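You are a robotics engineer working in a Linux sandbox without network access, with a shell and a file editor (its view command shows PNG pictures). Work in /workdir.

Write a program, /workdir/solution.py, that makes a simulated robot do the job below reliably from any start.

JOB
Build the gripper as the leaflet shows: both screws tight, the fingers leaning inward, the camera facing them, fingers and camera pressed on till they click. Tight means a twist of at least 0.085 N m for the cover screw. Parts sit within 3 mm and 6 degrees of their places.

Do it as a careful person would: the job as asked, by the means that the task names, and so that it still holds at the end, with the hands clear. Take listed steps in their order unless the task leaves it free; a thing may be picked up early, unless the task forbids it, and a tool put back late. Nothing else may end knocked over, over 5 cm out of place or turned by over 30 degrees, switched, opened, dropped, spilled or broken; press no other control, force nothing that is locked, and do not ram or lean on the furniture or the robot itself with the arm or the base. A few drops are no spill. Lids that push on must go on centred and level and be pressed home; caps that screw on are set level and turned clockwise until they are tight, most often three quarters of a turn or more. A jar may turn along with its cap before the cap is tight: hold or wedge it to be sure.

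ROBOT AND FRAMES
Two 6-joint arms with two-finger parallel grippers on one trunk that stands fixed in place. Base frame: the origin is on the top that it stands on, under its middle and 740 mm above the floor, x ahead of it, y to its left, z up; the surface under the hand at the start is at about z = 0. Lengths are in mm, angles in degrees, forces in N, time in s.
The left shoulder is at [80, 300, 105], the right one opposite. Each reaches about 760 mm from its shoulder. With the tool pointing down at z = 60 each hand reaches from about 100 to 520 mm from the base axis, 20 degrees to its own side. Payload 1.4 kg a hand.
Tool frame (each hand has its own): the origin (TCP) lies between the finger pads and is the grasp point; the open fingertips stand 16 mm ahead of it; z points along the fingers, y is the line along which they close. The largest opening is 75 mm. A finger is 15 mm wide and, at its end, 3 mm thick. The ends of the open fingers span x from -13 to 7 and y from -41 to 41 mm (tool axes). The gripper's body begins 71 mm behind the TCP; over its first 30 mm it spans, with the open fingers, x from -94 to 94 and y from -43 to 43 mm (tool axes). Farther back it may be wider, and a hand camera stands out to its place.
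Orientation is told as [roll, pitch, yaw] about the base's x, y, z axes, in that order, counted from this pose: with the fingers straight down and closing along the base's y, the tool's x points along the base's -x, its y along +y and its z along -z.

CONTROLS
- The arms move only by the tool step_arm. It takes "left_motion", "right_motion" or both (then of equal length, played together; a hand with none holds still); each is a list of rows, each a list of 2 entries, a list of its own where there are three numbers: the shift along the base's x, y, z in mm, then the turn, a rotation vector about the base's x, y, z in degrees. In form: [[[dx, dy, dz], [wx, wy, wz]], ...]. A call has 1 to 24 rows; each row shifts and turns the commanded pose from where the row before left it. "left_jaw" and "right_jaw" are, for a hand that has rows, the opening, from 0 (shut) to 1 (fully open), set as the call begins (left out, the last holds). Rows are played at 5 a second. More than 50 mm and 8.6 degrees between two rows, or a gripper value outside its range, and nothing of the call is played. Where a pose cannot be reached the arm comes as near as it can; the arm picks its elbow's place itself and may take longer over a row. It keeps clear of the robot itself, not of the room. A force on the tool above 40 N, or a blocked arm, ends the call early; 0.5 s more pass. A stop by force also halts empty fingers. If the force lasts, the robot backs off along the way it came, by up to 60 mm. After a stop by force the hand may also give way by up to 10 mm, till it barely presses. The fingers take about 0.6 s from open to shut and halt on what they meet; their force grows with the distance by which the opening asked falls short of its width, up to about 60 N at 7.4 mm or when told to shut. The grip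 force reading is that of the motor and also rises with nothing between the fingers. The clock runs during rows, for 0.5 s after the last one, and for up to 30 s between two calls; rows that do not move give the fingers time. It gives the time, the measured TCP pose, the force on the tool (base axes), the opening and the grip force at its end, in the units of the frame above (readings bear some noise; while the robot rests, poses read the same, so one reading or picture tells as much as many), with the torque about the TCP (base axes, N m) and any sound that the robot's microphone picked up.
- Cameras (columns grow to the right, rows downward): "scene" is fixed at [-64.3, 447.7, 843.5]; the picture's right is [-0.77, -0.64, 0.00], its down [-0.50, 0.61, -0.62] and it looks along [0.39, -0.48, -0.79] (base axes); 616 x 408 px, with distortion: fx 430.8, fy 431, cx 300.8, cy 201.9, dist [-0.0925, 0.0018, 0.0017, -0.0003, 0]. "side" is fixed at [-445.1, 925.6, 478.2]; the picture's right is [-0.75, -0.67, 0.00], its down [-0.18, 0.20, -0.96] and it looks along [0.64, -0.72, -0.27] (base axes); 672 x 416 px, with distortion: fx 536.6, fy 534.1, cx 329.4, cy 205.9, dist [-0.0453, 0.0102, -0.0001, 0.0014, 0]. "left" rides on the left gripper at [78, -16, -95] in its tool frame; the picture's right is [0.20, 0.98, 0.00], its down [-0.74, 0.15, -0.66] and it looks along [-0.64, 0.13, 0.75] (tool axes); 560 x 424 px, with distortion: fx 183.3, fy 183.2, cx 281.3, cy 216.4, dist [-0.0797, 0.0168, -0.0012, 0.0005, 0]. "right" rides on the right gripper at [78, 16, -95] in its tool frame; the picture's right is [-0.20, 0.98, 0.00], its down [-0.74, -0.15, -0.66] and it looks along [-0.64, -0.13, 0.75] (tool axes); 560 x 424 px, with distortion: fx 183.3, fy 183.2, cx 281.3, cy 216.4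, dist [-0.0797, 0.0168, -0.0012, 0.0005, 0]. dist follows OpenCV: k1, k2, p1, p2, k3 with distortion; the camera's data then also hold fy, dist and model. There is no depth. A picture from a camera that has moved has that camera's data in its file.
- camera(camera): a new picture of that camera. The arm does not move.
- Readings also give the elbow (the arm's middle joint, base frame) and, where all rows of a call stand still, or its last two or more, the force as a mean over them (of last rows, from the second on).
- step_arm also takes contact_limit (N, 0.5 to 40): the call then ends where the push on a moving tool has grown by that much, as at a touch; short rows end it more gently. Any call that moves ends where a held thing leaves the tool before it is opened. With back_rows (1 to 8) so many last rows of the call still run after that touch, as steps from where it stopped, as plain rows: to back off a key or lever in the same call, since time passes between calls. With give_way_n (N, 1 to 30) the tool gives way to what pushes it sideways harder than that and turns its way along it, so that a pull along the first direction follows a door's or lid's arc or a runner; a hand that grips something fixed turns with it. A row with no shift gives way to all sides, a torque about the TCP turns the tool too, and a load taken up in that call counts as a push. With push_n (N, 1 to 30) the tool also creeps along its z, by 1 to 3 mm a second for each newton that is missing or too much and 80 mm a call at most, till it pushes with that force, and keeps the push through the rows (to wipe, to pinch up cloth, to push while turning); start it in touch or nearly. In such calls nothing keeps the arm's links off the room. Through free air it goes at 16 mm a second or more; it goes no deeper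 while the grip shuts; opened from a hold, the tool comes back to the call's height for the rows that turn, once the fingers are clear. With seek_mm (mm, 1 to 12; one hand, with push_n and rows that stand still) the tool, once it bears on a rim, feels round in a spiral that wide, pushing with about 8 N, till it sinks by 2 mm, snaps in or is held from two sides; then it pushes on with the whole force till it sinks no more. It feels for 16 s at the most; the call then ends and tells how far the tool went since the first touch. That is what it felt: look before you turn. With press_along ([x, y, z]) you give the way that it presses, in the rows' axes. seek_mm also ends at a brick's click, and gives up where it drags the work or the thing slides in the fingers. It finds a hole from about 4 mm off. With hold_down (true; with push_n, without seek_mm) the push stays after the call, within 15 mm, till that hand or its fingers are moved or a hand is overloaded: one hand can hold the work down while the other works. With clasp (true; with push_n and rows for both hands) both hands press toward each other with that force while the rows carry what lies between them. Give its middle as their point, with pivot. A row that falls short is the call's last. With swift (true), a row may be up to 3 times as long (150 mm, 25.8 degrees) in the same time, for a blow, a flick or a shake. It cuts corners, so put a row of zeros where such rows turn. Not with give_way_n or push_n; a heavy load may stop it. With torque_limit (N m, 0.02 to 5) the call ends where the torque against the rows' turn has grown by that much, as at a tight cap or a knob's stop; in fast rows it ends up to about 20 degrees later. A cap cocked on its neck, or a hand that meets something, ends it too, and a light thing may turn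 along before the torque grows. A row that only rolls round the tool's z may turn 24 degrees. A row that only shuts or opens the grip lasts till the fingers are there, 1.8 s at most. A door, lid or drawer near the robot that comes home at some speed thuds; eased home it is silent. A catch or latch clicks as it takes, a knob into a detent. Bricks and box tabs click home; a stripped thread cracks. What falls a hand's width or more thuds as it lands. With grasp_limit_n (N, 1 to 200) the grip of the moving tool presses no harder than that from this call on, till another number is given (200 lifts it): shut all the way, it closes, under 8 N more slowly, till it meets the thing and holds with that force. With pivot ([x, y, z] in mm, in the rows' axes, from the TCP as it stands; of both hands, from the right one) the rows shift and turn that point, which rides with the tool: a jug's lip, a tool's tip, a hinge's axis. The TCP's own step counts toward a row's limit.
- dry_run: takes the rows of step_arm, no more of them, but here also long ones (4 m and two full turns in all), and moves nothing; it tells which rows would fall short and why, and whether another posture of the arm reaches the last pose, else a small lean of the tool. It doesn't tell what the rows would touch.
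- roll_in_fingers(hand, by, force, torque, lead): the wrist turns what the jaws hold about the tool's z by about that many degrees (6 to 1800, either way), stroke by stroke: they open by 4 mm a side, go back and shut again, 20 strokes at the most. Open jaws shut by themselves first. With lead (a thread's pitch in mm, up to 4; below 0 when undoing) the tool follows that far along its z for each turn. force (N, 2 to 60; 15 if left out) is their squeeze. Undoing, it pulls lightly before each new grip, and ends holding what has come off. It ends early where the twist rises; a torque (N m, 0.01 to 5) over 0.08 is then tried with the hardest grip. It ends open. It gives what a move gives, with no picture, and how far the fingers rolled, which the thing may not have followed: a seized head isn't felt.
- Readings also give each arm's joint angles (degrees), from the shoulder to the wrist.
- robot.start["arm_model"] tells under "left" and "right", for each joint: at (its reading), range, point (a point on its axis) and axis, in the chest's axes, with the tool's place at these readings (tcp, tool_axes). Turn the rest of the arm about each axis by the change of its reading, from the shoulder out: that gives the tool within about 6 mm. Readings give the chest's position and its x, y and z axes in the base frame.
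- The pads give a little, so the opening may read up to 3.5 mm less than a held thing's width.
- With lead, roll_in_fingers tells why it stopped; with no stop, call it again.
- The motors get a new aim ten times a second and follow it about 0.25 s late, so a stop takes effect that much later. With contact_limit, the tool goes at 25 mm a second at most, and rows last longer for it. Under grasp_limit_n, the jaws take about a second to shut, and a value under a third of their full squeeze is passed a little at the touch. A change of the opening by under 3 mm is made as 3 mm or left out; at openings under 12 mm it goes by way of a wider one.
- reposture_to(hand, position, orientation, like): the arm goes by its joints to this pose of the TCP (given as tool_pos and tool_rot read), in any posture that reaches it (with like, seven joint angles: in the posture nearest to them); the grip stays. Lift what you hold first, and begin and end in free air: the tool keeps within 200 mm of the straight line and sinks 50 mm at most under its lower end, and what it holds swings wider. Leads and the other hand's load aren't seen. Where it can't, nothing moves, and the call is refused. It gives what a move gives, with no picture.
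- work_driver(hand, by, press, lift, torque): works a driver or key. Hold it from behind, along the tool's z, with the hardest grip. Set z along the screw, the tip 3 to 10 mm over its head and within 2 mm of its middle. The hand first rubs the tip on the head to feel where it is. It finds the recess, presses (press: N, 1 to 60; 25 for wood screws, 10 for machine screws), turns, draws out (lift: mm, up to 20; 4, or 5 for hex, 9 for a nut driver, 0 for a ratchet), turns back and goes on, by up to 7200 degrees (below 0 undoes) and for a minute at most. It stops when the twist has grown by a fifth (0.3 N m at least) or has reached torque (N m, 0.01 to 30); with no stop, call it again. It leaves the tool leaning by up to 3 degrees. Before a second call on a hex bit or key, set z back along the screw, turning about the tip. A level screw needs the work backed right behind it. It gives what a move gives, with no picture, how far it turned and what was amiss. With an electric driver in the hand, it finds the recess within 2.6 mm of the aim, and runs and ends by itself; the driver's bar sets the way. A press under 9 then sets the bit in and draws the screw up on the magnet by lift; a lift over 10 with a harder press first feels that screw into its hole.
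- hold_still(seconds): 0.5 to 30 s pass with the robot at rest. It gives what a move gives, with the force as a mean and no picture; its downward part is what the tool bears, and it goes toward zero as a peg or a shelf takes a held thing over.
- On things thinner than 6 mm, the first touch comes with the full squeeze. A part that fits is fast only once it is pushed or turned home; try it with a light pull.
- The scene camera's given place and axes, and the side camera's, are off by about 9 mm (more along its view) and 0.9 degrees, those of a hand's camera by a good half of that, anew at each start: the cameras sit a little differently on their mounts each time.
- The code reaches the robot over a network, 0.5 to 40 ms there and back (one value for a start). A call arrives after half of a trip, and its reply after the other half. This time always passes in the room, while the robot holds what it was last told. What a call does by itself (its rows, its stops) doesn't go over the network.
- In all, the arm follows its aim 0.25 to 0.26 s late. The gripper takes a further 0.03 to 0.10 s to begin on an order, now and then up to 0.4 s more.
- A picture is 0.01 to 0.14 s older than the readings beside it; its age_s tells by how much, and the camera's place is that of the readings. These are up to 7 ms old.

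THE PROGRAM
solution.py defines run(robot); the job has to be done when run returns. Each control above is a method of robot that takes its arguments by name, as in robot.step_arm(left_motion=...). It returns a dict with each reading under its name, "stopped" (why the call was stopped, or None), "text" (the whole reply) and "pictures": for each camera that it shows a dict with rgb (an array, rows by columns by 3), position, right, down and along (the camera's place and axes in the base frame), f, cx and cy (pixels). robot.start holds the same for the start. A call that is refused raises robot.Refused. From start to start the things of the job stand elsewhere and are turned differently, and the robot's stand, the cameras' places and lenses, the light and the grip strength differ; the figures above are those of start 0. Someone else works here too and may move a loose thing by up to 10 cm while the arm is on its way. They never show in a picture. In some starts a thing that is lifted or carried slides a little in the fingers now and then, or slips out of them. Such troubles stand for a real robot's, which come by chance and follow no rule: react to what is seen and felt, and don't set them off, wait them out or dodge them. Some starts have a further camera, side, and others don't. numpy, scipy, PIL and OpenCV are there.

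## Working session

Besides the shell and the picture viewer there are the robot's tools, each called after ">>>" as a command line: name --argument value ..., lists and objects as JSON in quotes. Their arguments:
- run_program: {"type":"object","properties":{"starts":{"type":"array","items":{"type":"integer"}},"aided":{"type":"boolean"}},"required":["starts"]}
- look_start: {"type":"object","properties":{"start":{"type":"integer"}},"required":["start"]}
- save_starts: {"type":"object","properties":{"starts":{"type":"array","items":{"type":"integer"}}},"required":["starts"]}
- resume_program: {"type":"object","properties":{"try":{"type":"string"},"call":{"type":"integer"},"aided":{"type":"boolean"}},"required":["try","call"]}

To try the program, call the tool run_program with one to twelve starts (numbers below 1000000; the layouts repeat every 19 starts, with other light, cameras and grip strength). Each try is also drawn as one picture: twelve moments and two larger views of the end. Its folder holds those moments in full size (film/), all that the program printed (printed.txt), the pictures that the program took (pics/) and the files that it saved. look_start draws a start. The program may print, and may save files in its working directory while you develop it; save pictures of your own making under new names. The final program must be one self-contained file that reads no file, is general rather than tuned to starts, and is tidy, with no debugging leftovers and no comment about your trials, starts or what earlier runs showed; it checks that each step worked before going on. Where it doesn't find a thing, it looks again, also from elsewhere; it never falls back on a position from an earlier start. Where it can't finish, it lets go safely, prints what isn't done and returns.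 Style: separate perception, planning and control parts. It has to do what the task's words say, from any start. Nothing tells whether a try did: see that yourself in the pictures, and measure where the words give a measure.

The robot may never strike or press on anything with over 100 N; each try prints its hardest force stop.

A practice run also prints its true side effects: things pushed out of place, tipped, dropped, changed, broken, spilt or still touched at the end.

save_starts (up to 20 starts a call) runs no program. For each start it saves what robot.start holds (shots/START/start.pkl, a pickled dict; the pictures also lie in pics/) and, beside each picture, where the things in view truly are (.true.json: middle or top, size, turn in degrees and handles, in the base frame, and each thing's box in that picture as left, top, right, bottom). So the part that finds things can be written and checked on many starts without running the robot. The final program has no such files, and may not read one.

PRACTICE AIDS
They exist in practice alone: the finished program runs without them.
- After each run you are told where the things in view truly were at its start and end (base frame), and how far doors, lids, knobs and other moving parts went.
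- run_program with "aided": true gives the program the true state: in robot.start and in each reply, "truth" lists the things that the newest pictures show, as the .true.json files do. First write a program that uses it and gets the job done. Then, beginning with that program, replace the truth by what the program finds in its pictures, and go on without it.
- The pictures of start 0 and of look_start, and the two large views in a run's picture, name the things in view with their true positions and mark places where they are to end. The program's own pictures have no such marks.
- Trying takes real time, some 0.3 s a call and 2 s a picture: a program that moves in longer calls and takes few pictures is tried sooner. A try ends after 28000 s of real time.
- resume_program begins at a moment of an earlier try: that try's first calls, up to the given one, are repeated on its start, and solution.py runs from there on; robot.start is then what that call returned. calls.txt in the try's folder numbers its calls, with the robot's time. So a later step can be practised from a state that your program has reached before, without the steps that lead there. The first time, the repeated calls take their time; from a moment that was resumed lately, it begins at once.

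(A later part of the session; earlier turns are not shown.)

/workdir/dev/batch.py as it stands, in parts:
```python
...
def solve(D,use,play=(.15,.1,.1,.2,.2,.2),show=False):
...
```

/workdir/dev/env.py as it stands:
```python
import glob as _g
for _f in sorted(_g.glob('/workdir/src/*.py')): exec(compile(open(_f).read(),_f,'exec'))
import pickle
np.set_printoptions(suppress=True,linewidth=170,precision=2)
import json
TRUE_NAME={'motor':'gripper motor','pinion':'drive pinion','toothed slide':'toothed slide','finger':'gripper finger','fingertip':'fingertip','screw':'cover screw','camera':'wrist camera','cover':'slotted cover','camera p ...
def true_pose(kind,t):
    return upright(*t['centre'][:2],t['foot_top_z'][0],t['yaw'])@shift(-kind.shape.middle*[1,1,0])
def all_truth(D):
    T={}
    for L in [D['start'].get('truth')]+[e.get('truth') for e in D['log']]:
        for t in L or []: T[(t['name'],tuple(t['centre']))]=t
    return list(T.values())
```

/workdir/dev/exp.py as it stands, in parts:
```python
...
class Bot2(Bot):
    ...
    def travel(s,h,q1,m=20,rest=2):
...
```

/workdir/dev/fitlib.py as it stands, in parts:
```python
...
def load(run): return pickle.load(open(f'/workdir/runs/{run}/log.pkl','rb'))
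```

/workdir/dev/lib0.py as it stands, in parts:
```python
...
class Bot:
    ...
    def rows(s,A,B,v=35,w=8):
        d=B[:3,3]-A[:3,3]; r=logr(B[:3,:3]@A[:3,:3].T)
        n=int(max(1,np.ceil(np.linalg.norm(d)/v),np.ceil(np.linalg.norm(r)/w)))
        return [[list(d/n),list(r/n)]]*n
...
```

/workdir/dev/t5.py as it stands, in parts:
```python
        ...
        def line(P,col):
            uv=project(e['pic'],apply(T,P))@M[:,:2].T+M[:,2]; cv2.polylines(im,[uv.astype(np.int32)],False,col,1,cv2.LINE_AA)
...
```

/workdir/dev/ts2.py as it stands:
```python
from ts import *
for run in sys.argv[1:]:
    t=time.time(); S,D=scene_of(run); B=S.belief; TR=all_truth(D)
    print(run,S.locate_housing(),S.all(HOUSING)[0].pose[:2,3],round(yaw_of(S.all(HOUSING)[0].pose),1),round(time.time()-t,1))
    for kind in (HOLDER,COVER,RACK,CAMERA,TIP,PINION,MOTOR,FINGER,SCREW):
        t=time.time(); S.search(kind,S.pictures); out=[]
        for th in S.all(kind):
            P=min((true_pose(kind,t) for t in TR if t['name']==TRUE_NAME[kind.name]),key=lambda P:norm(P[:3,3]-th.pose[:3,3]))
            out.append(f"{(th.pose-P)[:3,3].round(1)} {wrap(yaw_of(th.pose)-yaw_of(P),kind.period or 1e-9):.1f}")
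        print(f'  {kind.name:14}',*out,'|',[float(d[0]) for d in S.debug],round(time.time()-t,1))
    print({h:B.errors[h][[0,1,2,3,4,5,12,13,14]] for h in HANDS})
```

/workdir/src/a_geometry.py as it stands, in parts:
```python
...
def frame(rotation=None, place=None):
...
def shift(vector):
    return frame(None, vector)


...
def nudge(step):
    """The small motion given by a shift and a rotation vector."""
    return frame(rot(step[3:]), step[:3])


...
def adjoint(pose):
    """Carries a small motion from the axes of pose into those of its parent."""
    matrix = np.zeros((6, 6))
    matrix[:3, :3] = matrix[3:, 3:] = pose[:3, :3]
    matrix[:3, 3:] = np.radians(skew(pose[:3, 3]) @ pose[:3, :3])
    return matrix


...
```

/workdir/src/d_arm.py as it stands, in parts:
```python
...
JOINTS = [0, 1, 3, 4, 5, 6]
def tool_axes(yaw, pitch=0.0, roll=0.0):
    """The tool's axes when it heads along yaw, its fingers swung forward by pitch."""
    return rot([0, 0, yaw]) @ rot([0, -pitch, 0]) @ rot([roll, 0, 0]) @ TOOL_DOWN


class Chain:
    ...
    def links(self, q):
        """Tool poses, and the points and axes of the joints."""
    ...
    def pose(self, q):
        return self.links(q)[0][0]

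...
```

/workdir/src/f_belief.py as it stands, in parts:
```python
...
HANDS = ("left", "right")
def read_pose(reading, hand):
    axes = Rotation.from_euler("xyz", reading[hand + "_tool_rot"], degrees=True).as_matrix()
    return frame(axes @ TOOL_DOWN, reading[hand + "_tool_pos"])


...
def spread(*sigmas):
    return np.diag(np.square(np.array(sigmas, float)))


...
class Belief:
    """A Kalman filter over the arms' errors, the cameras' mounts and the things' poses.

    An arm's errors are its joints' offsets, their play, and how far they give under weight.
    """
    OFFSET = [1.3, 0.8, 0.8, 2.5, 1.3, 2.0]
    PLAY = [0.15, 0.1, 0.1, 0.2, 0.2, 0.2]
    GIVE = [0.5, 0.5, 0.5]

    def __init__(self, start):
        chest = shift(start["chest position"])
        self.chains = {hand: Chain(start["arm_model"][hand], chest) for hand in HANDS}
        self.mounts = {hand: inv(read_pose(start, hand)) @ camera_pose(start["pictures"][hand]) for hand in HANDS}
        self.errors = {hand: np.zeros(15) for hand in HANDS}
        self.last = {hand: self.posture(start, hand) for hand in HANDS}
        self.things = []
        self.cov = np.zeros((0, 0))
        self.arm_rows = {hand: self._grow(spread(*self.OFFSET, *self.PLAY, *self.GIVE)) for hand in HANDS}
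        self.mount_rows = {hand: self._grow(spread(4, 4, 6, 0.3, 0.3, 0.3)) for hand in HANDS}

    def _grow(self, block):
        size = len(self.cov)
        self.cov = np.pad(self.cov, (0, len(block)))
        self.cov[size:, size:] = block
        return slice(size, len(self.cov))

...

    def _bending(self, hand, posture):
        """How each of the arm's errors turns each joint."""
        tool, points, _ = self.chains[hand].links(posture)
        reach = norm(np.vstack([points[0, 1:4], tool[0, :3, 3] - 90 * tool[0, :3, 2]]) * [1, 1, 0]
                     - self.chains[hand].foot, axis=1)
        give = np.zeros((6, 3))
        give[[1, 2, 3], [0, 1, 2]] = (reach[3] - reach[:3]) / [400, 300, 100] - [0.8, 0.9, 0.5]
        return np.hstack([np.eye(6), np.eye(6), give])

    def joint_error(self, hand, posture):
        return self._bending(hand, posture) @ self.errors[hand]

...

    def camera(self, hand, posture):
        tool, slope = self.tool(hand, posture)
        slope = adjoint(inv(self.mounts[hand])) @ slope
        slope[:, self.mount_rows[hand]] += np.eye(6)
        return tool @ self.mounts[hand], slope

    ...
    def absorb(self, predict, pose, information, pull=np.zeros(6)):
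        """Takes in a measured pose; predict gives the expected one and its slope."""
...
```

View /workdir/start0/pics/000_scene.png

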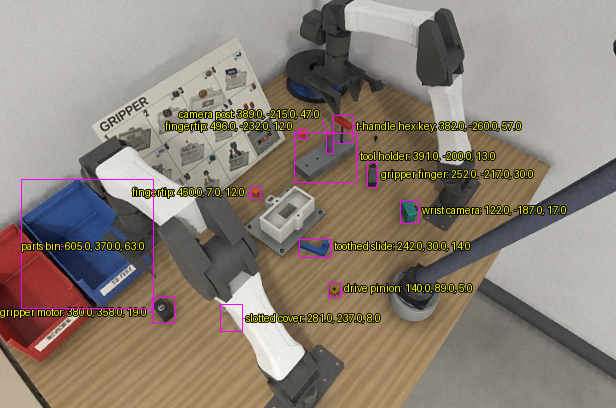

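```bash
cd /workdir; cat dev/lib0.py; cat dev/batch.py; ls /workdir/pics /tmp/*.png /tmp/*.pkl 2>/dev/null | head -40
```

```text
import numpy as np, pickle, cv2
from scipy.spatial.transform import Rotation as Rot
R0=np.diag([-1.,1,-1])
def T_(R=None,p=None):
    T=np.eye(4)
    if R is not None: T[:3,:3]=R
    if p is not None: T[:3,3]=p
    return T
def rv(w): return cv2.Rodrigues(np.radians(np.asarray(w,float)))[0]
def logr(R): return Rot.from_matrix(R).as_rotvec(degrees=True)
def rpy(a): return Rot.from_euler('xyz',a,degrees=True).as_matrix()@R0
def pose(r,h): return T_(rpy(r[h+'_tool_rot']),r[h+'_tool_pos'])
def campose(p):
    R=np.array([p['right'],p['down'],p['along']]).T
    u,_,v=np.linalg.svd(R)
    return T_(u@v,p['position'])
inv=np.linalg.inv
class Kin:
    def __init__(s,start,h):
        m=start['arm_model'][h]; k=[0,1,3,4,5,6]
        c=np.array(start['chest position'])
        s.at=np.array(m['at'])[k]; s.rng=np.array(m['range'])[k]
        s.pt=np.array(m['point'])[k]+c; s.ax=np.array(m['axis'])[k]; s.ax/=np.linalg.norm(s.ax,axis=1)[:,None]
        u,_,v=np.linalg.svd(np.array(m['tool_axes']).T)
        s.T0=T_(u@v,np.array(m['tcp'])+c)
    def fk(s,q,full=False):
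        T=np.eye(4); P=[];A=[]
        for i in range(6):
            P.append(T[:3,:3]@s.pt[i]+T[:3,3]);A.append(T[:3,:3]@s.ax[i])
            R=rv(s.ax[i]*(q[i]-s.at[i])); T=T@T_(R,s.pt[i]-R@s.pt[i])
        T=T@s.T0
        return (T,np.array(P),np.array(A)) if full else T
    def ik(s,T,q=None):
        q=s.at.copy() if q is None else np.array(q,float)
        for it in range(40):
            Tc,P,A=s.fk(q,True)
            e=np.r_[T[:3,3]-Tc[:3,3],np.radians(logr(T[:3,:3]@Tc[:3,:3].T))*200]
            if np.abs(e).max()<.02: break
            J=np.vstack([np.cross(A,Tc[:3,3]-P).T,A.T*200])
            d=np.degrees(np.linalg.solve(J.T@J+25*np.eye(6),J.T@e))
            q+=d*min(1,25/np.abs(d).max())
        ok=np.abs(e).max()<.5
        return q,(min((q-s.rng[:,0]).min(),(s.rng[:,1]-q).min()) if ok else -99)
class Bot:
    def __init__(s,robot):
        s.robot=robot; s.r=robot.start; s.log=[]
        s.kin={h:Kin(robot.start,h) for h in('left','right')}
        s.X={h:inv(pose(s.r,h))@campose(s.r['pictures'][h]) for h in s.kin}
        s.cmd={h:pose(s.r,h) for h in s.kin}
    def q(s,h): return np.array(s.r[h+'_joint angles'])[[0,1,3,4,5,6]]
    def pose(s,h): return pose(s.r,h)
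    def rows(s,A,B,v=35,w=8):
        d=B[:3,3]-A[:3,3]; r=logr(B[:3,:3]@A[:3,:3].T)
        n=int(max(1,np.ceil(np.linalg.norm(d)/v),np.ceil(np.linalg.norm(r)/w)))
        return [[list(d/n),list(r/n)]]*n
    def go(s,h,T,v=35,w=8,frm=None,**k):
        rows=s.rows(s.pose(h) if frm is None else frm,T,v,w)
        while rows:
            s.r=s.robot.step_arm(**{h+'_motion':rows[:24]},**k); rows=rows[24:]
            if s.r['stopped']: print('STOP',s.r['stopped']);break
        s.cmd[h]=T
        return s.r
    def goq(s,h,T):
        "joint-space path"
        K=s.kin[h]; q0=s.q(h); q1,m=K.ik(T,q0)
        if m<0: q1,m=K.ik(T)
        if m<0: print('unreachable',T[:3,3].round(),q1.round(),m); return False
        n=int(np.abs(q1-q0).max()/4)+1
        Ts=[K.fk(q0+(q1-q0)*i/n) for i in range(n+1)]
        rows=[x for a,b in zip(Ts,Ts[1:]) for x in s.rows(a,b,45)]
        while rows:
            s.r=s.robot.step_arm(**{h+'_motion':rows[:24]}); rows=rows[24:]
            if s.r['stopped']: print('STOP',s.r['stopped']);return False
        return True
    def pic(s,h,tag=''):
        c=s.robot.camera(camera=h); p=c['pictures'][h]
        s.log.append(dict(tag=tag,cam=h,pic=p,r={k:v for k,v in s.r.items() if k not in('pictures','text')},truth=c.get('truth')))
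        return p
    def save(s): pickle.dump(dict(log=s.log,start={k:v for k,v in s.robot.start.items()}),open('log.pkl','wb'))

def project(pic,Pc):
    x=Pc[...,0]/Pc[...,2]; y=Pc[...,1]/Pc[...,2]; k1,k2,p1,p2,k3=pic['dist']
    r2=x*x+y*y; d=1+r2*(k1+r2*(k2+r2*k3))
    return np.stack([pic['f']*(x*d+2*p1*x*y+p2*(r2+2*x*x))+pic['cx'],pic['fy']*(y*d+p1*(r2+2*y*y)+2*p2*x*y)+pic['cy']],-1)
def tp(T,P): return np.asarray(P,float)@T[:3,:3].T+T[:3,3]
def toolR(yaw,pitch,roll=0): return rv([0,0,yaw])@rv([0,-pitch,0])@rv([roll,0,0])@R0
def hand_spheres(h):
    S=[[-3,0,10,9],[-3,0,-5,14],[-10,0,-25,24],[-20,0,-50,38],[78,-16 if h=='left' else 16,-105,28],[30,0,-130,20]]
    for y in(-25,25):
        for x in(-65,-20): S.append([x,y,-90,35])
    S+=[[-44,0,-140,40],[-44,0,-190,50],[-80,0,-170,45]]
    return np.array(S,float)
def clearance(b,h,q,things):
    T,P,A=b.kin[h].fk(q,True); S=hand_spheres(h); C=tp(T,S[:,:3]); r=S[:,3]
    C=np.vstack([C,[P[2]+(P[3]-P[2])*t for t in(0,.25,.5,.75,1)]]); r=np.r_[r,[45]*5]
    best=(C[:,2]-r).min()
    for t in things:
        L=(C-t['centre'])@rv([0,0,t['yaw']])
        if t['name']=='leaflet':
            n=np.array([0,-.866,.5]); d=(L-[0,-20,0])@n
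            d=np.where(np.abs(L[:,0])<260,np.maximum(d,L[:,2]-170),100)
        else: d=np.linalg.norm(np.maximum(np.abs(L)-np.array(t['size'])/2,0),axis=1)
        best=min(best,(d-r).min())
    best=min(best,(np.hypot(C[:,0],C[:,1])-r-70).min(),(C[:,1]+560-r).min())
    best=min(best,(np.hypot(C[:-5,0]-60,C[:-5,1]-b.kin[h].pt[0][1])-r[:-5]-60).min())
    return best
def path_ok(b,h,qa,qb,things,m):
    n=int(np.abs(qa-qb).max()/3)+1
    return all(clearance(b,h,qa+(qb-qa)*i/n,things)>m for i in range(1,n+1))
def travel(b,h,q1,things,m=12):
    K=b.kin[h]; q0=b.q(h)
    def up(q,k): q=q.copy(); q[1]-=k; q[2]-=k*.3; q[3]+=0; return np.clip(q,K.rng[:,0]+3,K.rng[:,1]-3)
    for k in (0,8,16,25,35,50):
        W=[q0,q1] if k==0 else [q0,up(q0,k),up(q1,k),q1]
        if all(path_ok(b,h,a,c,things,m) for a,c in zip(W,W[1:])): break
    else: print('no path'); return False
    Ts=[b.pose(h)]
    for a,c in zip(W,W[1:]):
        n=int(np.abs(c-a).max()/4)+1
        Ts+=[K.fk(a+(c-a)*i/n) for i in range(1,n+1)]
    Ts[0]=b.cmd[h]
    rows=[x for a,c in zip(Ts,Ts[1:]) for x in b.rows(a,c,45)]+[[[0,0,0],[0,0,0]]]*2
    while rows:
        b.r=b.robot.step_arm(**{h+'_motion':rows[:24]}); rows=rows[24:]
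        if b.r['stopped']: print('STOP',b.r['stopped']); b.cmd[h]=b.pose(h); return False
        if any('reach' in k for k in b.r): print([v for k,v in b.r.items() if 'reach' in k]); b.cmd[h]=b.pose(h); return False
    b.cmd[h]=Ts[-1]
    return True
def views(b,h,P,things,n,dist=(90,170),N=600,rng=np.random.default_rng(0),m=18,pitch=(-10,50),flt=None):
    K=b.kin[h]; out=[]; P=np.array(P,float)
    az0=np.degrees(np.arctan2(P[1]-K.pt[0][1],P[0]-K.pt[0][0]))
    for i in range(N):
        R=toolR(az0+rng.uniform(-115,115),rng.uniform(*pitch),rng.uniform(-25,25))
        d=np.array([rng.uniform(-.8,.8),rng.uniform(-.75,-.2),1]); d/=np.linalg.norm(d); D=rng.uniform(*dist)
        T=T_(R,P-R@tp(b.X[h],d*D))
        q,mg=K.ik(T,K.at+[(1 if h=='right' else -1)*az0,0,0,-20,0,0])
        if mg<3 or clearance(b,h,q,things)<m: continue
        v=tp(T,b.X[h][:3,3])-P
        if flt and not flt(v/D): continue
        out.append((q,v/D,D))
    sel=[]
    while out and len(sel)<n:
        sc=[(min([np.linalg.norm(o[1]-s[1]) for s in sel]) if sel else 0)-o[2]/300 for o in out]
        sel.append(out.pop(int(np.argmax(sc))))
    sel.sort(key=lambda s:s[0][5])
    return [s[0] for s in sel]
def all_things(robot,extra=()):
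    return list(robot.start['truth'])+list(extra)
from env import *
from scipy.optimize import least_squares
import sys
def sq(H):
    w,V=np.linalg.eigh(H); w=np.maximum(w,1e-9); return (V*np.sqrt(w)).T,(V/np.sqrt(w)).T
def percam(D):
    "one camera pose per picture, from known things (housing free)"
    pics=sorted({m['pic'] for m in D['M']}); return pics
def lever(K,q):
    tool,points,_=K.links(q); r=norm(np.concatenate([points[:,1:4],(tool[:,:3,3]-90*tool[:,:3,2]-35*tool[:,:3,0])[:,None]],1)*[1,1,0]-K.foot,axis=2)
    return (r[:,3:]-r[:,:3])/[400,300,100]-[.8,.9,.3]
BL=dict(off=(6,3),give=(3,2),gain=(6,1),back=(6,.5),base=(6,[5,5,5,1,1,1]),tool=(6,[5,5,5,1,1,1]),link=(18,3),tiltj=(18,1))
def solve(D,use,play=(.15,.1,.1,.2,.2,.2),show=False):
    M=D['M']; pics=sorted({m['pic'] for m in M}); first={p:[m for m in M if m['pic']==p][0] for p in pics}
    sl={}; n=3; sig=[50,50,20]
    for h in HANDS:
        for b in use+['mount']:
            k,s=BL.get(b,(6,[4,4,6,.3,.3,.3])); sl[h,b]=slice(n,n+k); n+=k; sig+=list(np.broadcast_to(s,k))
    n0=n; n+=6*len(pics); sig=np.r_[sig,np.tile(play,len(pics))]
    W=[sq(np.linalg.inv(np.linalg.inv(m['H']+1e-6*np.eye(6))+(spread(.3,.3,.05,.05,.05,.3) if m['true'] is not None else 0))) for m in M]
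    Z=[np.linalg.solve(m['H']+1e-4*np.eye(6),m['g']) for m in M]
    def cams(x):
        C={}
        for h in HANDS:
            P=[p for p in pics if first[p]['hand']==h]; g=lambda b:x[sl[h,b]] if b in use else np.zeros(BL[b][0])
            K=D['chains'][h]; q=np.array([first[p]['q'] for p in P]); dq=g('off')+g('gain')*(q-q.mean(0))/50+g('back')*np.array([first[p]['dir'] for p in P])
            dq[:,1:4]+=lever(K,q)*g('give'); dq=dq+x[n0:].reshape(-1,6)[[pics.index(p) for p in P]]
            K2=K
            if 'link' in use or 'tiltj' in use:
                import copy; K2=copy.copy(K); K2.point=K.point+g('link').reshape(6,3); K2.axis=unit(K.axis+np.radians(g('tiltj')).reshape(6,3)); K2.cross=np.array([skew(a) for a in K2.axis])
            T=shift(K.foot)@nudge(g('base'))@shift(-K.foot)@K2.links(q+dq)[0]@nudge(g('tool'))@D['X'][h]@nudge(x[sl[h,'mount']])
            C.update(zip(P,T))
        return C
    def res(x):
        C=cams(x); Hs=D['H']@upright(x[0],x[1],0,x[2])
        E=np.array([inv(m['T'])@inv(C[m['pic']])@(Hs if m['true'] is None else m['true']) for m in M])
        e=np.c_[E[:,:3,3],Rotation.from_matrix(E[:,:3,:3]).as_rotvec(degrees=True)]-Z
        r=[np.einsum('nij,nj->ni',np.array([w[0] for w in W]),e).ravel()]
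        for h in HANDS:
            T,H,g=D['hands'][h][0]; r.append(sq(H)[0]@as_step(inv(T)@inv(D['X'][h]@nudge(x[sl[h,'mount']]))))
        return np.concatenate(r+[x/sig])
    o=least_squares(res,np.zeros(n),x_scale=sig,max_nfev=6); x=o.x; J=o.jac*sig
    ev=o.cost+.5*np.linalg.slogdet(J.T@J)[1]
    print(f'{"+".join(use):28} evid {ev:7.1f} chi meas {np.sqrt(np.mean(o.fun[:6*len(M)]**2)):.2f} play rms',x[n0:].reshape(-1,6).std(0))
    if show:
        for k,s in sl.items(): print('   ',k,x[s])
        print('    housing',(D['H']@upright(x[0],x[1],0,x[2]))[:2,3])
if __name__=='__main__':
  for run in sys.argv[1:]:
    D=pickle.load(open(f'/tmp/meas_{run}.pkl','rb')); print(run)
    for extra in([],['give'],['gain'],['back'],['base'],['tool'],['link'],['tiltj']): solve(D,['off']+extra)
/tmp/a.png
/tmp/b.png
/tmp/c.png
/tmp/m0.png
/tmp/m1.png
/tmp/m2.png
/tmp/meas_007_start0.pkl
/tmp/meas_007_start1.pkl
/tmp/meas_007_start2.pkl
/tmp/meas_007_start3.pkl

/workdir/pics:
```

```bash
cd /workdir; python - <<'E'
import re
s=open('src/f_belief.py').read()
s=s.replace('''    An arm's errors are its joints' offsets, their play, and how far they give under weight.
    """
    OFFSET = [1.3, 0.8, 0.8, 2.5, 1.3, 2.0]
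    PLAY = [0.15, 0.1, 0.1, 0.2, 0.2, 0.2]
    GIVE = [0.5, 0.5, 0.5]
''','''    An arm's errors are its joints' offsets, their play, and the misplacement of its foot.
    """
    SAG = [0, 0.85, -1.7, 1.5, 0, 0] + [0] * 6 + [0, 0, -6, 0, -0.85, 0]
    OFFSET = [0.5, 0.35, 0.5, 2.5, 1.2, 2.5]
    PLAY = [0.12, 0.04, 0.04, 0.08, 0.08, 0.08]
    FOOT = [10, 2.5, 2.5, 0.3, 0.3, 0.01]
''')
s=s.replace("{hand: np.zeros(15) for hand in HANDS}","{hand: np.array(self.SAG) for hand in HANDS}").replace("*self.PLAY, *self.GIVE","*self.PLAY, *self.FOOT")
a=s.index("    def _bending"); b=s.index("    def camera(self")
s=s[:a]+'''    def joint_error(self, hand):
        return self.errors[hand][:6] + self.errors[hand][6:12]

    def footing(self, hand):
        """Carries poses from the arm's own model into the room."""
        foot = self.chains[hand].foot
        return shift(foot) @ nudge(self.errors[hand][12:]) @ shift(-foot)

    def tool(self, hand, posture):
        """The tool's true pose, and how that depends on what the filter holds."""
        chain = self.chains[hand]
        (tool,), (points,), (axes,) = chain.links(posture + self.joint_error(hand))
        by_joint = np.c_[np.radians(np.cross(axes, tool[:3, 3] - points)) @ tool[:3, :3], axes @ tool[:3, :3]].T
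        slope = np.zeros((6, len(self.cov)))
        slope[:, self.arm_rows[hand]] = np.hstack([by_joint, by_joint, adjoint(inv(tool) @ shift(chain.foot))])
        return self.footing(hand) @ tool, slope

'''+s[b:]
open('src/f_belief.py','w').write(s)
s=open('dev/ts2.py').read()
s=s.replace("    print({h:B.errors[h][[0,1,2,3,4,5,12,13,14]] for h in HANDS})","""    for h in HANDS:
        q=S.pictures[0].postures[h]; print(h,B.errors[h][:6],B.errors[h][12:],'home err',(B.tool(h,q)[0]-B.chains[h].pose(q))[:3,3])""")
open('dev/ts2.py','w').write(s)
E
cd dev; python ts2.py 007_start0 007_start1 & python ts2.py 007_start2 007_start3 > /tmp/o2; wait; cat /tmp/o2
```

```text
hand 0.83 hand 0.83 007_start0 True [326.3   19.35] -89.9 7.6
  tool holder    [-3.7 -0.1 -0. ] -0.4 | [0.37, 0.77, 0.15, 0.14, 0.09, 0.03] 1.6
  cover          [-4.  -0.4 -0.1] 0.1 | [0.73, 0.07, 0.06, 0.05, 0.04, 0.07] 1.8
  toothed slide  [-3.5 -0.8 -0. ] 0.5 [-3.6 -1.1 -0. ] 0.5 | [0.45, 0.43, 0.06, 0.05, 0.07, 0.1, 0.06] 1.9
  camera         [-3.9 -0.2 -0. ] 0.5 | [0.64, 0.18] 0.9
  fingertip      [-3.2 -0.1 -0. ] 0.9 [-3.5 -0.6  0. ] 1.7 | [0.64, 0.65, 0.06, 0.07, 0.05, 0.03, 0.31] 1.4
  pinion         [-3.4 -0.7 -0. ] -0.3 | [0.29] 0.8
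  motor          [-3.9  0.5 -0. ] 0.5 | [0.1, 0.58, 0.05, 0.07, 0.05, 0.05] 2.3
  finger         [-3.1 -0.2 -0. ] 0.3 [-3.2 -1.  -0. ] 0.3 | [0.63, 0.59, 0.04, 0.05, 0.05, 0.21, 0.0] 1.9
  screw          [-3.7 -0.9 -0. ] -0.0 | [0.41, 0.03, 0.06, 0.02, 0.01, 0.02, 0.02] 0.8
left [-0.1   0.53 -1.89  3.75  0.27  1.34] [ 5.61 -0.5  -7.75  0.1  -0.55  0.  ] home err [-4.19 -0.11  2.51]
right [-0.    0.93 -1.78  1.33  0.53  1.13] [-2.78 -0.08 -6.69 -0.01 -0.95 -0.  ] home err [-3.48 -0.29  1.15]
hand 0.87 hand 0.9 007_start1 True [379.74  21.11] -90.1 6.1
  tool holder    [ 0.7  1.7 -0. ] -0.4 | [0.4, 0.73, 0.15, 0.15, 0.08, 0.06] 2.3
  cover          [ 0.3  1.3 -0. ] -0.4 | [0.72, 0.06, 0.07, 0.07, 0.05, 0.1] 2.2
  toothed slide  [ 0.2  1.  -0. ] -0.1 [-0.1  0.9 -0. ] 0.0 | [0.5, 0.57, 0.1, 0.06, 0.04, 0.05] 2.3
  camera         [-0.2  1.6 -0. ] -0.4 | [0.74, 0.24, 0.09] 1.1
  fingertip      [-0.4  1.7 -0. ] 0.7 [0.5 1.5 0. ] -0.6 | [0.74, 0.75, 0.05, 0.04, 0.03, 0.0] 1.2
  pinion         [ 0.3  1.3 -0. ] -0.3 | [0.21] 0.8
  motor          [ 0.1  1.5 -0. ] -0.4 | [0.75, 0.07, 0.05, 0.05, 0.05, 0.05] 2.8
  finger         [ 0.1  2.1 -0.1] -0.6 [ 0.1  0.3 -0. ] -0.8 | [0.61, 0.41, 0.04, 0.13, 0.07, 0.05, 0.01] 2.5
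  screw          [ 0.2  1.1 -0. ] -0.0 | [0.42, 0.04, 0.0, 0.01, 0.02, 0.02, 0.02] 0.8
left [ 0.03  0.99 -1.83 -1.21 -0.17 -2.08] [-9.92  0.51 -4.62  0.09 -0.91 -0.  ] home err [0.56 0.59 0.88]
right [-0.16  0.78 -1.52  3.75 -0.18  1.88] [11.39 -0.77 -7.7  -0.5  -0.97 -0.  ] home err [-0.27  1.87  2.37]
hand 0.91 hand 0.78 007_start2 True [333.47 -78.23] -89.8 8.2
  tool holder    [ -3.  -22.1  -0. ] -1.5 | [0.29, 0.31, 0.14, 0.06, 0.13, 0.12] 1.6
  cover          [ 3.6 -3.5 -0. ] -0.1 | [0.78, 0.08, 0.05, 0.1, 0.07, 0.06] 1.9
  toothed slide  [ 4.  -2.4 -0. ] -0.4 [ 1.3 -1.9 -0. ] -0.5 | [0.53, 0.47, 0.04, 0.08, 0.09, 0.04, 0.06] 1.9
  camera         [ 3.7 -3.9 -0. ] -0.6 | [0.61, 0.09, 0.23] 1.3
  fingertip      [ 3.4 -1.5 -0. ] -1.6 [ 2.2 -2.1 -0. ] -1.0 | [0.72, 0.64, 0.0, 0.0, 0.0, 0.09, 0.0] 1.2
  pinion         [ 4.1 -1.2 -0. ] -0.7 | [0.37] 0.7
  motor          [ 4.  -2.1 -0. ] -0.5 | [0.04, 0.59, 0.06, 0.03, 0.03, 0.06] 2.0
  finger         [ 0.6 -3.1 -0. ] -1.4 [ 1.7 -3.2 -0. ] -0.6 | [0.52, 0.51, 0.03, 0.0, 0.04, 0.05, 0.0] 1.8
  screw          [ 3.8 -2.5 -0. ] 0.0 | [0.42, 0.06, 0.02, 0.06, 0.0, 0.03, 0.04] 0.8
left [ 0.52  0.99 -1.67  2.04  1.35  1.76] [ 9.22 -1.94 -5.95  0.13 -0.96 -0.  ] home err [ 5.32 -2.3   1.82]
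right [-0.37  0.98 -1.69 -2.03  0.64  4.02] [-12.06  -1.48  -4.13  -0.05  -0.91  -0.  ] home err [ 1.17 -1.92  0.45]
hand 0.91 hand 0.84 007_start3 True [374.26  72.93] -89.4 8.0
  tool holder    [-0.8  4.4 -0. ] 0.4 | [0.74, 0.73, 0.13, 0.37, 0.07, 0.09] 1.8
  cover          [-6.   2.7 -0. ] 0.2 | [0.07, 0.73, 0.05, 0.08, 0.07, 0.09] 2.5
  toothed slide  [-5.4  1.8  0. ] 0.7 [-7.8  2.4 -0. ] 0.9 | [0.48, 0.53, 0.07, 0.06, 0.04, 0.07] 2.0
  camera         [-3.3  4.5 -0. ] 0.4 | [0.82, 0.1, 0.26] 1.1
  fingertip      [-2.9  3.3  0. ] 0.5 [-4.7  1.6  0. ] 0.7 | [0.76, 0.66, 0.04, 0.05, 0.06, 0.04] 1.4
  pinion         [-7.1  2.2 -0. ] 0.7 | [0.29] 0.8
  motor          [-9.   1.6 -0. ] 1.5 | [0.1, 0.1, 0.66, 0.05, 0.04, 0.05] 2.3
  finger         [-3.1  3.1 -0. ] -0.0 [-5.7  1.3 -0. ] 0.2 | [0.55, 0.62, 0.12, 0.02, 0.09, 0.04, 0.03] 2.2
  screw          [-7.   3.8 -0. ] -0.0 [-1.6  2.4 -0. ] -0.0 | [0.48, 0.5, 0.01, 0.07, 0.07, 0.06, 0.08] 0.8
left [-0.27  0.95 -1.74  3.89  0.26 -3.8 ] [ 4.09 -1.35 -7.6   0.02 -0.91  0.  ] home err [-7.03  4.14  2.07]
right [-0.04  0.78 -1.67  1.01 -1.55 -2.  ] [-1.96  0.18 -5.85 -0.24 -0.87 -0.  ] home err [-1.31  3.87  1.73]
```

```bash
cd /workdir; python - <<'E'
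s=open('src/f_belief.py').read()
s=s.replace('''        self.mount_rows = {hand: self._grow(spread(4, 4, 6, 0.3, 0.3, 0.3)) for hand in HANDS}
''','''        self.mount_rows = {hand: self._grow(spread(4, 4, 6, 0.3, 0.3, 0.3)) for hand in HANDS}
        for hand in HANDS:
            self.absorb(partial(self.tool, hand, self.last[hand]), read_pose(start, hand), spread(0.4, 0.4, 0.3, 0, 0, 0))
''').replace("FOOT = [10, 2.5, 2.5,","FOOT = [12, 4, 2.5,")
open('src/f_belief.py','w').write(s)
E
cat > solution.py <<'E'
import sys,time; sys.path.insert(0,'/workdir/dev')
from exp import *
np.set_printoptions(suppress=True,linewidth=170,precision=2)
def run(robot):
    b=Bot2(robot,[]); h='left'; K=b.ch[h]; z=[[0,0,0],[0,0,0]]; L=[]
    def rd(r): return K.solve(toolpose(r,h),np.array(r[h+'_joint angles'])[JOINTS])[0][0]
    T=frame(tool_axes(-50,10),[330,60,120]); q=K.solve(T)[0][0]; print(q)
    b.travel(h,q)
    def go(q,tag,n=1):
        T=K.pose(q); rows=b.rows(b.cmd[h],T); d=np.array(rows[0])*len(rows)/n
        b.r=robot.step_arm(left_motion=[d.tolist()]*n); b.cmd[h]=T
        L.append((tag,b.r['time_s'],q.copy(),rd(b.r),b.r[h+'_contact_force'],b.r[h+'_moment']))
    def wait(s,tag):
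        b.r=robot.hold_still(seconds=s); L.append((tag,b.r['time_s'],L[-1][2],rd(b.r),b.r[h+'_contact_force'],b.r[h+'_moment']))
    go(q,'0')
    for s in (1,2,5,10): wait(s,'w')
    v=np.array([1,1,1,3,3,3.])
    for sg in (1,-1):
        go(q+sg*2*v,'big',3)
        for s in (.5,1,2,5): wait(s,'w')
        for k in range(1,16): go(q+sg*(2-.08*k)*v,'small')
    rng=np.random.default_rng(0); p=q.copy()
    for k in range(150):
        p=q+.8*(p-q)+rng.normal(size=6)*v*rng.choice([.1,.3,.6]); go(p,'rand')
    pickle.dump(L,open('fine.pkl','wb'))
    for e in L[:45]: print(e[0],e[1],e[2]-q,e[3]-e[2],e[4])
    print(b.r['text'])
E
```

```text
(no output)
```

>>> run_program --starts '[0]'

```text
start 0: the program ran to its end; ended at 181 s after 196 calls; force stops 0; side effects: none; picture: runs/008_start0/film.png
truly, at the start (base frame, mm): gripper motor middle [380.0, 358.0, 19.0], turned -7.0 degrees; drive pinion middle [140.0, 89.0, 5.0], turned -9.0 degrees; toothed slide middle [242.0, 30.0, 14.0], turned -165.0 degrees; toothed slide middle [410.0, 124.0, 14.0], turned -12.0 degrees; slotted cover middle [281.0, 237.0, 8.0], turned 162.0 degrees; fingertip middle [450.0, 7.0, 12.0], turned -83.0 degrees; fingertip middle [496.0, -232.0, 12.0], turned 116.0 degrees; camera post middle [389.0, -215.0, 47.0], turned -98.0 degrees; cover screw middle [368.0, -25.0, 17.0], turned -172.0 degrees; cover screw middle [327.0, -348.0, 9.0], turned 89.0 degrees; gripper finger middle [407.0, 221.0, 30.0], turned 158.0 degrees; gripper finger middle [252.0, -217.0, 30.0], turned 128.0 degrees; wrist camera middle [122.0, -187.0, 17.0], turned -36.0 degrees; t-handle hex key middle [382.0, -260.0, 57.0], turned -98.0 degrees; tool holder middle [391.0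, -200.0, 13.0], turned -98.0 degrees; parts bin middle [605.0, 370.0, 63.0], turned -90.0 degrees
truly, at the end (base frame, mm): gripper motor middle [380.0, 358.0, 19.0], turned -7.0 degrees; drive pinion middle [140.0, 89.0, 5.0], turned -9.0 degrees; toothed slide middle [242.0, 30.0, 14.0], turned -165.0 degrees; toothed slide middle [410.0, 124.0, 14.0], turned -12.0 degrees; slotted cover middle [281.0, 237.0, 8.0], turned 162.0 degrees; fingertip middle [450.0, 7.0, 12.0], turned -83.0 degrees; fingertip middle [496.0, -232.0, 12.0], turned 116.0 degrees; camera post middle [389.0, -215.0, 47.0], turned -98.0 degrees; cover screw middle [368.0, -25.0, 17.0], turned -172.0 degrees; cover screw middle [327.0, -348.0, 9.0], turned 89.0 degrees; gripper finger middle [407.0, 221.0, 30.0], turned 158.0 degrees; gripper finger middle [252.0, -217.0, 30.0], turned 128.0 degrees; wrist camera middle [122.0, -187.0, 17.0], turned -36.0 degrees; t-handle hex key middle [382.0, -260.0, 57.0], turned -98.0 degrees; tool holder middle [391.0, -200.0, 13.0], turned -98.0 degrees; filament spool middle [615.0, -450.0, 31.0], turned -71.0 degrees
.47  0.24  0.55] [-0.4, -0.4, -0.3]
w 52.9 [-2. -2. -2. -6. -6. -6.] [ 0.19  0.56 -0.14  0.51  0.24  0.54] [-0.3, 0.3, 0.4]
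w 58.4 [-2. -2. -2. -6. -6. -6.] [ 0.19  0.5  -0.12  0.42  0.31  0.55] [1.1, 0.5, -0.5]
small 59.1 [-1.92 -1.92 -1.92 -5.76 -5.76 -5.76] [ 0.1   0.44 -0.22  0.18  0.07  0.3 ] [-0.4, -0.1, 0.3]
small 59.8 [-1.84 -1.84 -1.84 -5.52 -5.52 -5.52] [-0.    0.38 -0.34  0.07 -0.15  0.03] [0.4, -0.1, -1.8]
small 60.6 [-1.76 -1.76 -1.76 -5.28 -5.28 -5.28] [-0.04  0.23 -0.3   0.03  0.2   0.1 ] [1.0, -0.2, -0.1]
small 61.3 [-1.68 -1.68 -1.68 -5.04 -5.04 -5.04] [ 0.04  0.12 -0.38  0.14 -0.05 -0.11] [1.4, -1.0, 0.3]
small 62.0 [-1.6 -1.6 -1.6 -4.8 -4.8 -4.8] [-0.09  0.12 -0.53  0.07 -0.27 -0.13] [0.1, -0.5, -0.4]
small 62.8 [-1.52 -1.52 -1.52 -4.56 -4.56 -4.56] [-0.05  0.17 -0.27  0.13 -0.3  -0.03] [-1.6, 1.6, -1.1]
small 63.5 [-1.44 -1.44 -1.44 -4.32 -4.32 -4.32] [-0.2   0.07 -0.22 -0.16 -0.38 -0.14] [0.7, -0.2, 0.0]
small 64.2 [-1.36 -1.36 -1.36 -4.08 -4.08 -4.08] [-0.05  0.2  -0.46  0.08  0.17  0.09] [-2.0, 1.3, -0.9]
small 65.0 [-1.28 -1.28 -1.28 -3.84 -3.84 -3.84] [-0.11 -0.01  0.01 -0.24 -0.2  -0.15] [-2.4, 0.9, -0.7]
small 65.8 [-1.2 -1.2 -1.2 -3.6 -3.6 -3.6] [-0.27 -0.02 -0.07 -0.26 -0.39 -0.11] [1.2, -0.5, -0.2]
small 66.6 [-1.12 -1.12 -1.12 -3.36 -3.36 -3.36] [-0.07 -0.11  0.35 -0.59 -0.15 -0.09] [-0.6, 1.5, -1.4]
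small 67.3 [-1.04 -1.04 -1.04 -3.12 -3.12 -3.12] [-0.06 -0.07 -0.01 -0.12 -0.1  -0.09] [-2.0, 2.2, -1.4]
small 68.1 [-0.96 -0.96 -0.96 -2.88 -2.88 -2.88] [-0.07 -0.07 -0.23 -0.12 -0.28  0.12] [0.0, 1.2, 0.6]
small 68.8 [-0.88 -0.88 -0.88 -2.64 -2.64 -2.64] [ 0.03 -0.1  -0.2  -0.01  0.01 -0.08] [0.7, -0.9, 1.1]
small 69.5 [-0.8 -0.8 -0.8 -2.4 -2.4 -2.4] [-0.05 -0.24 -0.05 -0.31 -0.34 -0.03] [0.8, -0.6, 0.4]
time_s: 181.0
left_tool_pos: [330.1, 49.8, 123.9]
left_tool_rot: [-2.8, -12.5, -52.9]
left_contact_force: [-1.7, 0.4, -1.9]
left_moment: [0.0, -0.02, -0.06]
left_opening: 74.9
left_grip_force: 0.1
left_joint angles: [41.8, 19.9, 0.0, 80.5, 67.9, 84.8, -10.9]
left_elbow: [142.2, 227.0, 353.1]
right_tool_pos: [398.4, -295.4, 129.1]
right_tool_rot: [0.7, 0.0, 0.0]
right_contact_force: [0.3, -0.1, 0.4]
right_moment: [-0.02, 0.01, 0.01]
right_opening: 74.9
right_grip_force: 0.0
right_joint angles: [0.4, 25.0, 0.0, 73.1, 81.9, 89.3, 0.4]
right_elbow: [192.1, -299.1, 343.9]
left joints allow a turn about the tool's z of: [110.0, -130.0]
chest position: [-0.0, 0.1, 104.8]
chest axes: [[1.0, 0.0, 0.0], [0.0, 1.0, 0.0], [0.0, 0.0, 1.0]]
```

```bash
cd /workdir; head -34 runs/008_start0/printed.txt; python - <<'E'
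import pickle,numpy as np
np.set_printoptions(suppress=True,linewidth=170,precision=2)
L=pickle.load(open('runs/008_start0/fine.pkl','rb'))
R=[e for e in L if e[0]=='rand']
c=np.array([e[2] for e in R]); r=np.array([e[3] for e in R])
dc=np.diff(c,axis=0); e=(r-c)[1:]; need=c[1:]-r[:-1]
import cv2
W=np.full((600,1200,3),255,np.uint8)
for j in range(6):
    ox,oy=200+400*(j%3),150+300*(j//3); sx=120 if j<3 else 40
    cv2.line(W,(ox-190,oy),(ox+190,oy),(0,0,0)); cv2.line(W,(ox,oy-140),(ox,oy+140),(0,0,0))
    for a,b in zip(need[:,j],e[:,j]): cv2.circle(W,(int(ox+a*sx),int(oy-b*140)),2,(255,0,0),-1)
    cv2.putText(W,f'J{j} x:{190/sx:.1f} y:1',(ox-190,oy-125),0,.5,(0,0,255))
    big=np.abs(need[:,j])>(.5 if j<3 else 1.)
    print(j,[(round(e[big&(np.sign(need[:,j])==s),j].mean(),2),round(e[big&(np.sign(need[:,j])==s),j].std(),2)) for s in(1,-1)])
cv2.imwrite('/tmp/a.png',W)
E
```

```text
[41.97 20.15 80.96 68.98 88.61 -7.91]
0 3.5 [0. 0. 0. 0. 0. 0.] [-0.02  0.41  0.1  -0.19 -0.11  0.27] [1.2, -0.2, 1.0]
w 5.0 [0. 0. 0. 0. 0. 0.] [-0.01  0.39  0.12 -0.2  -0.11  0.28] [0.9, -1.5, 0.3]
w 7.5 [0. 0. 0. 0. 0. 0.] [-0.01  0.39  0.15 -0.22 -0.11  0.28] [0.9, -0.7, 0.1]
w 13.1 [0. 0. 0. 0. 0. 0.] [-0.01  0.36  0.19 -0.24 -0.11  0.27] [1.1, -0.4, 1.1]
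w 23.6 [0. 0. 0. 0. 0. 0.] [-0.    0.31  0.26 -0.25 -0.11  0.28] [0.6, -0.7, 0.3]
big 24.7 [2. 2. 2. 6. 6. 6.] [-0.17 -0.29 -0.2  -0.38 -0.24 -0.39] [1.1, -0.3, 1.5]
w 25.7 [2. 2. 2. 6. 6. 6.] [-0.15 -0.24 -0.21 -0.32 -0.23 -0.38] [0.5, -0.5, 0.0]
w 27.2 [2. 2. 2. 6. 6. 6.] [-0.15 -0.24 -0.21 -0.32 -0.23 -0.38] [0.0, 0.6, 0.6]
w 29.8 [2. 2. 2. 6. 6. 6.] [-0.14 -0.16 -0.28 -0.23 -0.23 -0.37] [0.2, 1.4, -0.2]
w 35.3 [2. 2. 2. 6. 6. 6.] [-0.12 -0.19 -0.21 -0.26 -0.23 -0.35] [-0.1, 0.3, 1.1]
small 36.0 [1.92 1.92 1.92 5.76 5.76 5.76] [-0.06 -0.14 -0.01 -0.12 -0.09 -0.13] [-0.4, 0.6, -0.6]
small 36.8 [1.84 1.84 1.84 5.52 5.52 5.52] [ 0.05 -0.05  0.06  0.02  0.25  0.14] [-0.3, 0.0, 0.8]
small 37.5 [1.76 1.76 1.76 5.28 5.28 5.28] [-0.08  0.03  0.06  0.05  0.07  0.17] [0.4, -0.6, -0.2]
small 38.2 [1.68 1.68 1.68 5.04 5.04 5.04] [-0.05  0.19  0.06  0.18  0.3   0.27] [-2.1, 1.9, 0.2]
small 39.1 [1.6 1.6 1.6 4.8 4.8 4.8] [ 0.26  0.21 -0.14  0.24  0.31  0.13] [2.0, -1.0, 0.9]
small 39.9 [1.52 1.52 1.52 4.56 4.56 4.56] [ 0.11  0.27 -0.02  0.37  0.14  0.25] [-0.3, -0.6, -0.3]
small 40.6 [1.44 1.44 1.44 4.32 4.32 4.32] [0.07 0.22 0.05 0.15 0.04 0.17] [1.5, -2.3, 0.5]
small 41.3 [1.36 1.36 1.36 4.08 4.08 4.08] [0.25 0.21 0.14 0.27 0.37 0.51] [-0.5, 0.2, -0.2]
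small 42.1 [1.28 1.28 1.28 3.84 3.84 3.84] [ 0.09  0.41 -0.05  0.56  0.08  0.11] [0.5, -0.3, -1.7]
small 42.8 [1.2 1.2 1.2 3.6 3.6 3.6] [ 0.26  0.35 -0.18  0.34  0.46  0.34] [0.5, -1.1, 0.4]
small 43.5 [1.12 1.12 1.12 3.36 3.36 3.36] [ 0.04  0.47 -0.15  0.42  0.18  0.38] [0.4, 0.2, -0.4]
small 44.3 [1.04 1.04 1.04 3.12 3.12 3.12] [0.06 0.3  0.03 0.22 0.14 0.17] [1.8, -2.2, 0.4]
small 45.0 [0.96 0.96 0.96 2.88 2.88 2.88] [ 0.15  0.39 -0.14  0.19  0.44  0.42] [1.9, -2.7, -0.3]
small 45.7 [0.88 0.88 0.88 2.64 2.64 2.64] [ 0.16  0.32 -0.02  0.06  0.2   0.2 ] [0.0, -0.3, -0.3]
small 46.7 [0.8 0.8 0.8 2.4 2.4 2.4] [ 0.    0.39 -0.4   0.39  0.08  0.2 ] [1.2, -3.5, 0.7]
big 47.8 [-2. -2. -2. -6. -6. -6.] [ 0.22  0.54 -0.05  0.44  0.22  0.47] [-1.4, 0.6, -0.5]
w 48.8 [-2. -2. -2. -6. -6. -6.] [ 0.21  0.53 -0.05  0.46  0.21  0.46] [0.0, 0.4, -0.8]
w 50.3 [-2. -2. -2. -6. -6. -6.] [ 0.2   0.54 -0.09  0.47  0.24  0.55] [-0.4, -0.4, -0.3]
w 52.9 [-2. -2. -2. -6. -6. -6.] [ 0.19  0.56 -0.14  0.51  0.24  0.54] [-0.3, 0.3, 0.4]
w 58.4 [-2. -2. -2. -6. -6. -6.] [ 0.19  0.5  -0.12  0.42  0.31  0.55] [1.1, 0.5, -0.5]
small 59.1 [-1.92 -1.92 -1.92 -5.76 -5.76 -5.76] [ 0.1   0.44 -0.22  0.18  0.07  0.3 ] [-0.4, -0.1, 0.3]
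small 59.8 [-1.84 -1.84 -1.84 -5.52 -5.52 -5.52] [-0.    0.38 -0.34  0.07 -0.15  0.03] [0.4, -0.1, -1.8]
small 60.6 [-1.76 -1.76 -1.76 -5.28 -5.28 -5.28] [-0.04  0.23 -0.3   0.03  0.2   0.1 ] [1.0, -0.2, -0.1]
0 [(np.float64(-0.22), np.float64(0.12)), (np.float64(0.16), np.float64(0.12))]
1 [(np.float64(-0.17), np.float64(0.17)), (np.float64(0.53), np.float64(0.15))]
2 [(np.float64(-0.42), np.float64(0.22)), (np.float64(0.08), np.float64(0.22))]
3 [(np.float64(-0.23), np.float64(0.23)), (np.float64(0.31), np.float64(0.21))]
4 [(np.float64(-0.24), np.float64(0.14)), (np.float64(0.34), np.float64(0.13))]
5 [(np.float64(-0.25), np.float64(0.14)), (np.float64(0.2), np.float64(0.1))]
```

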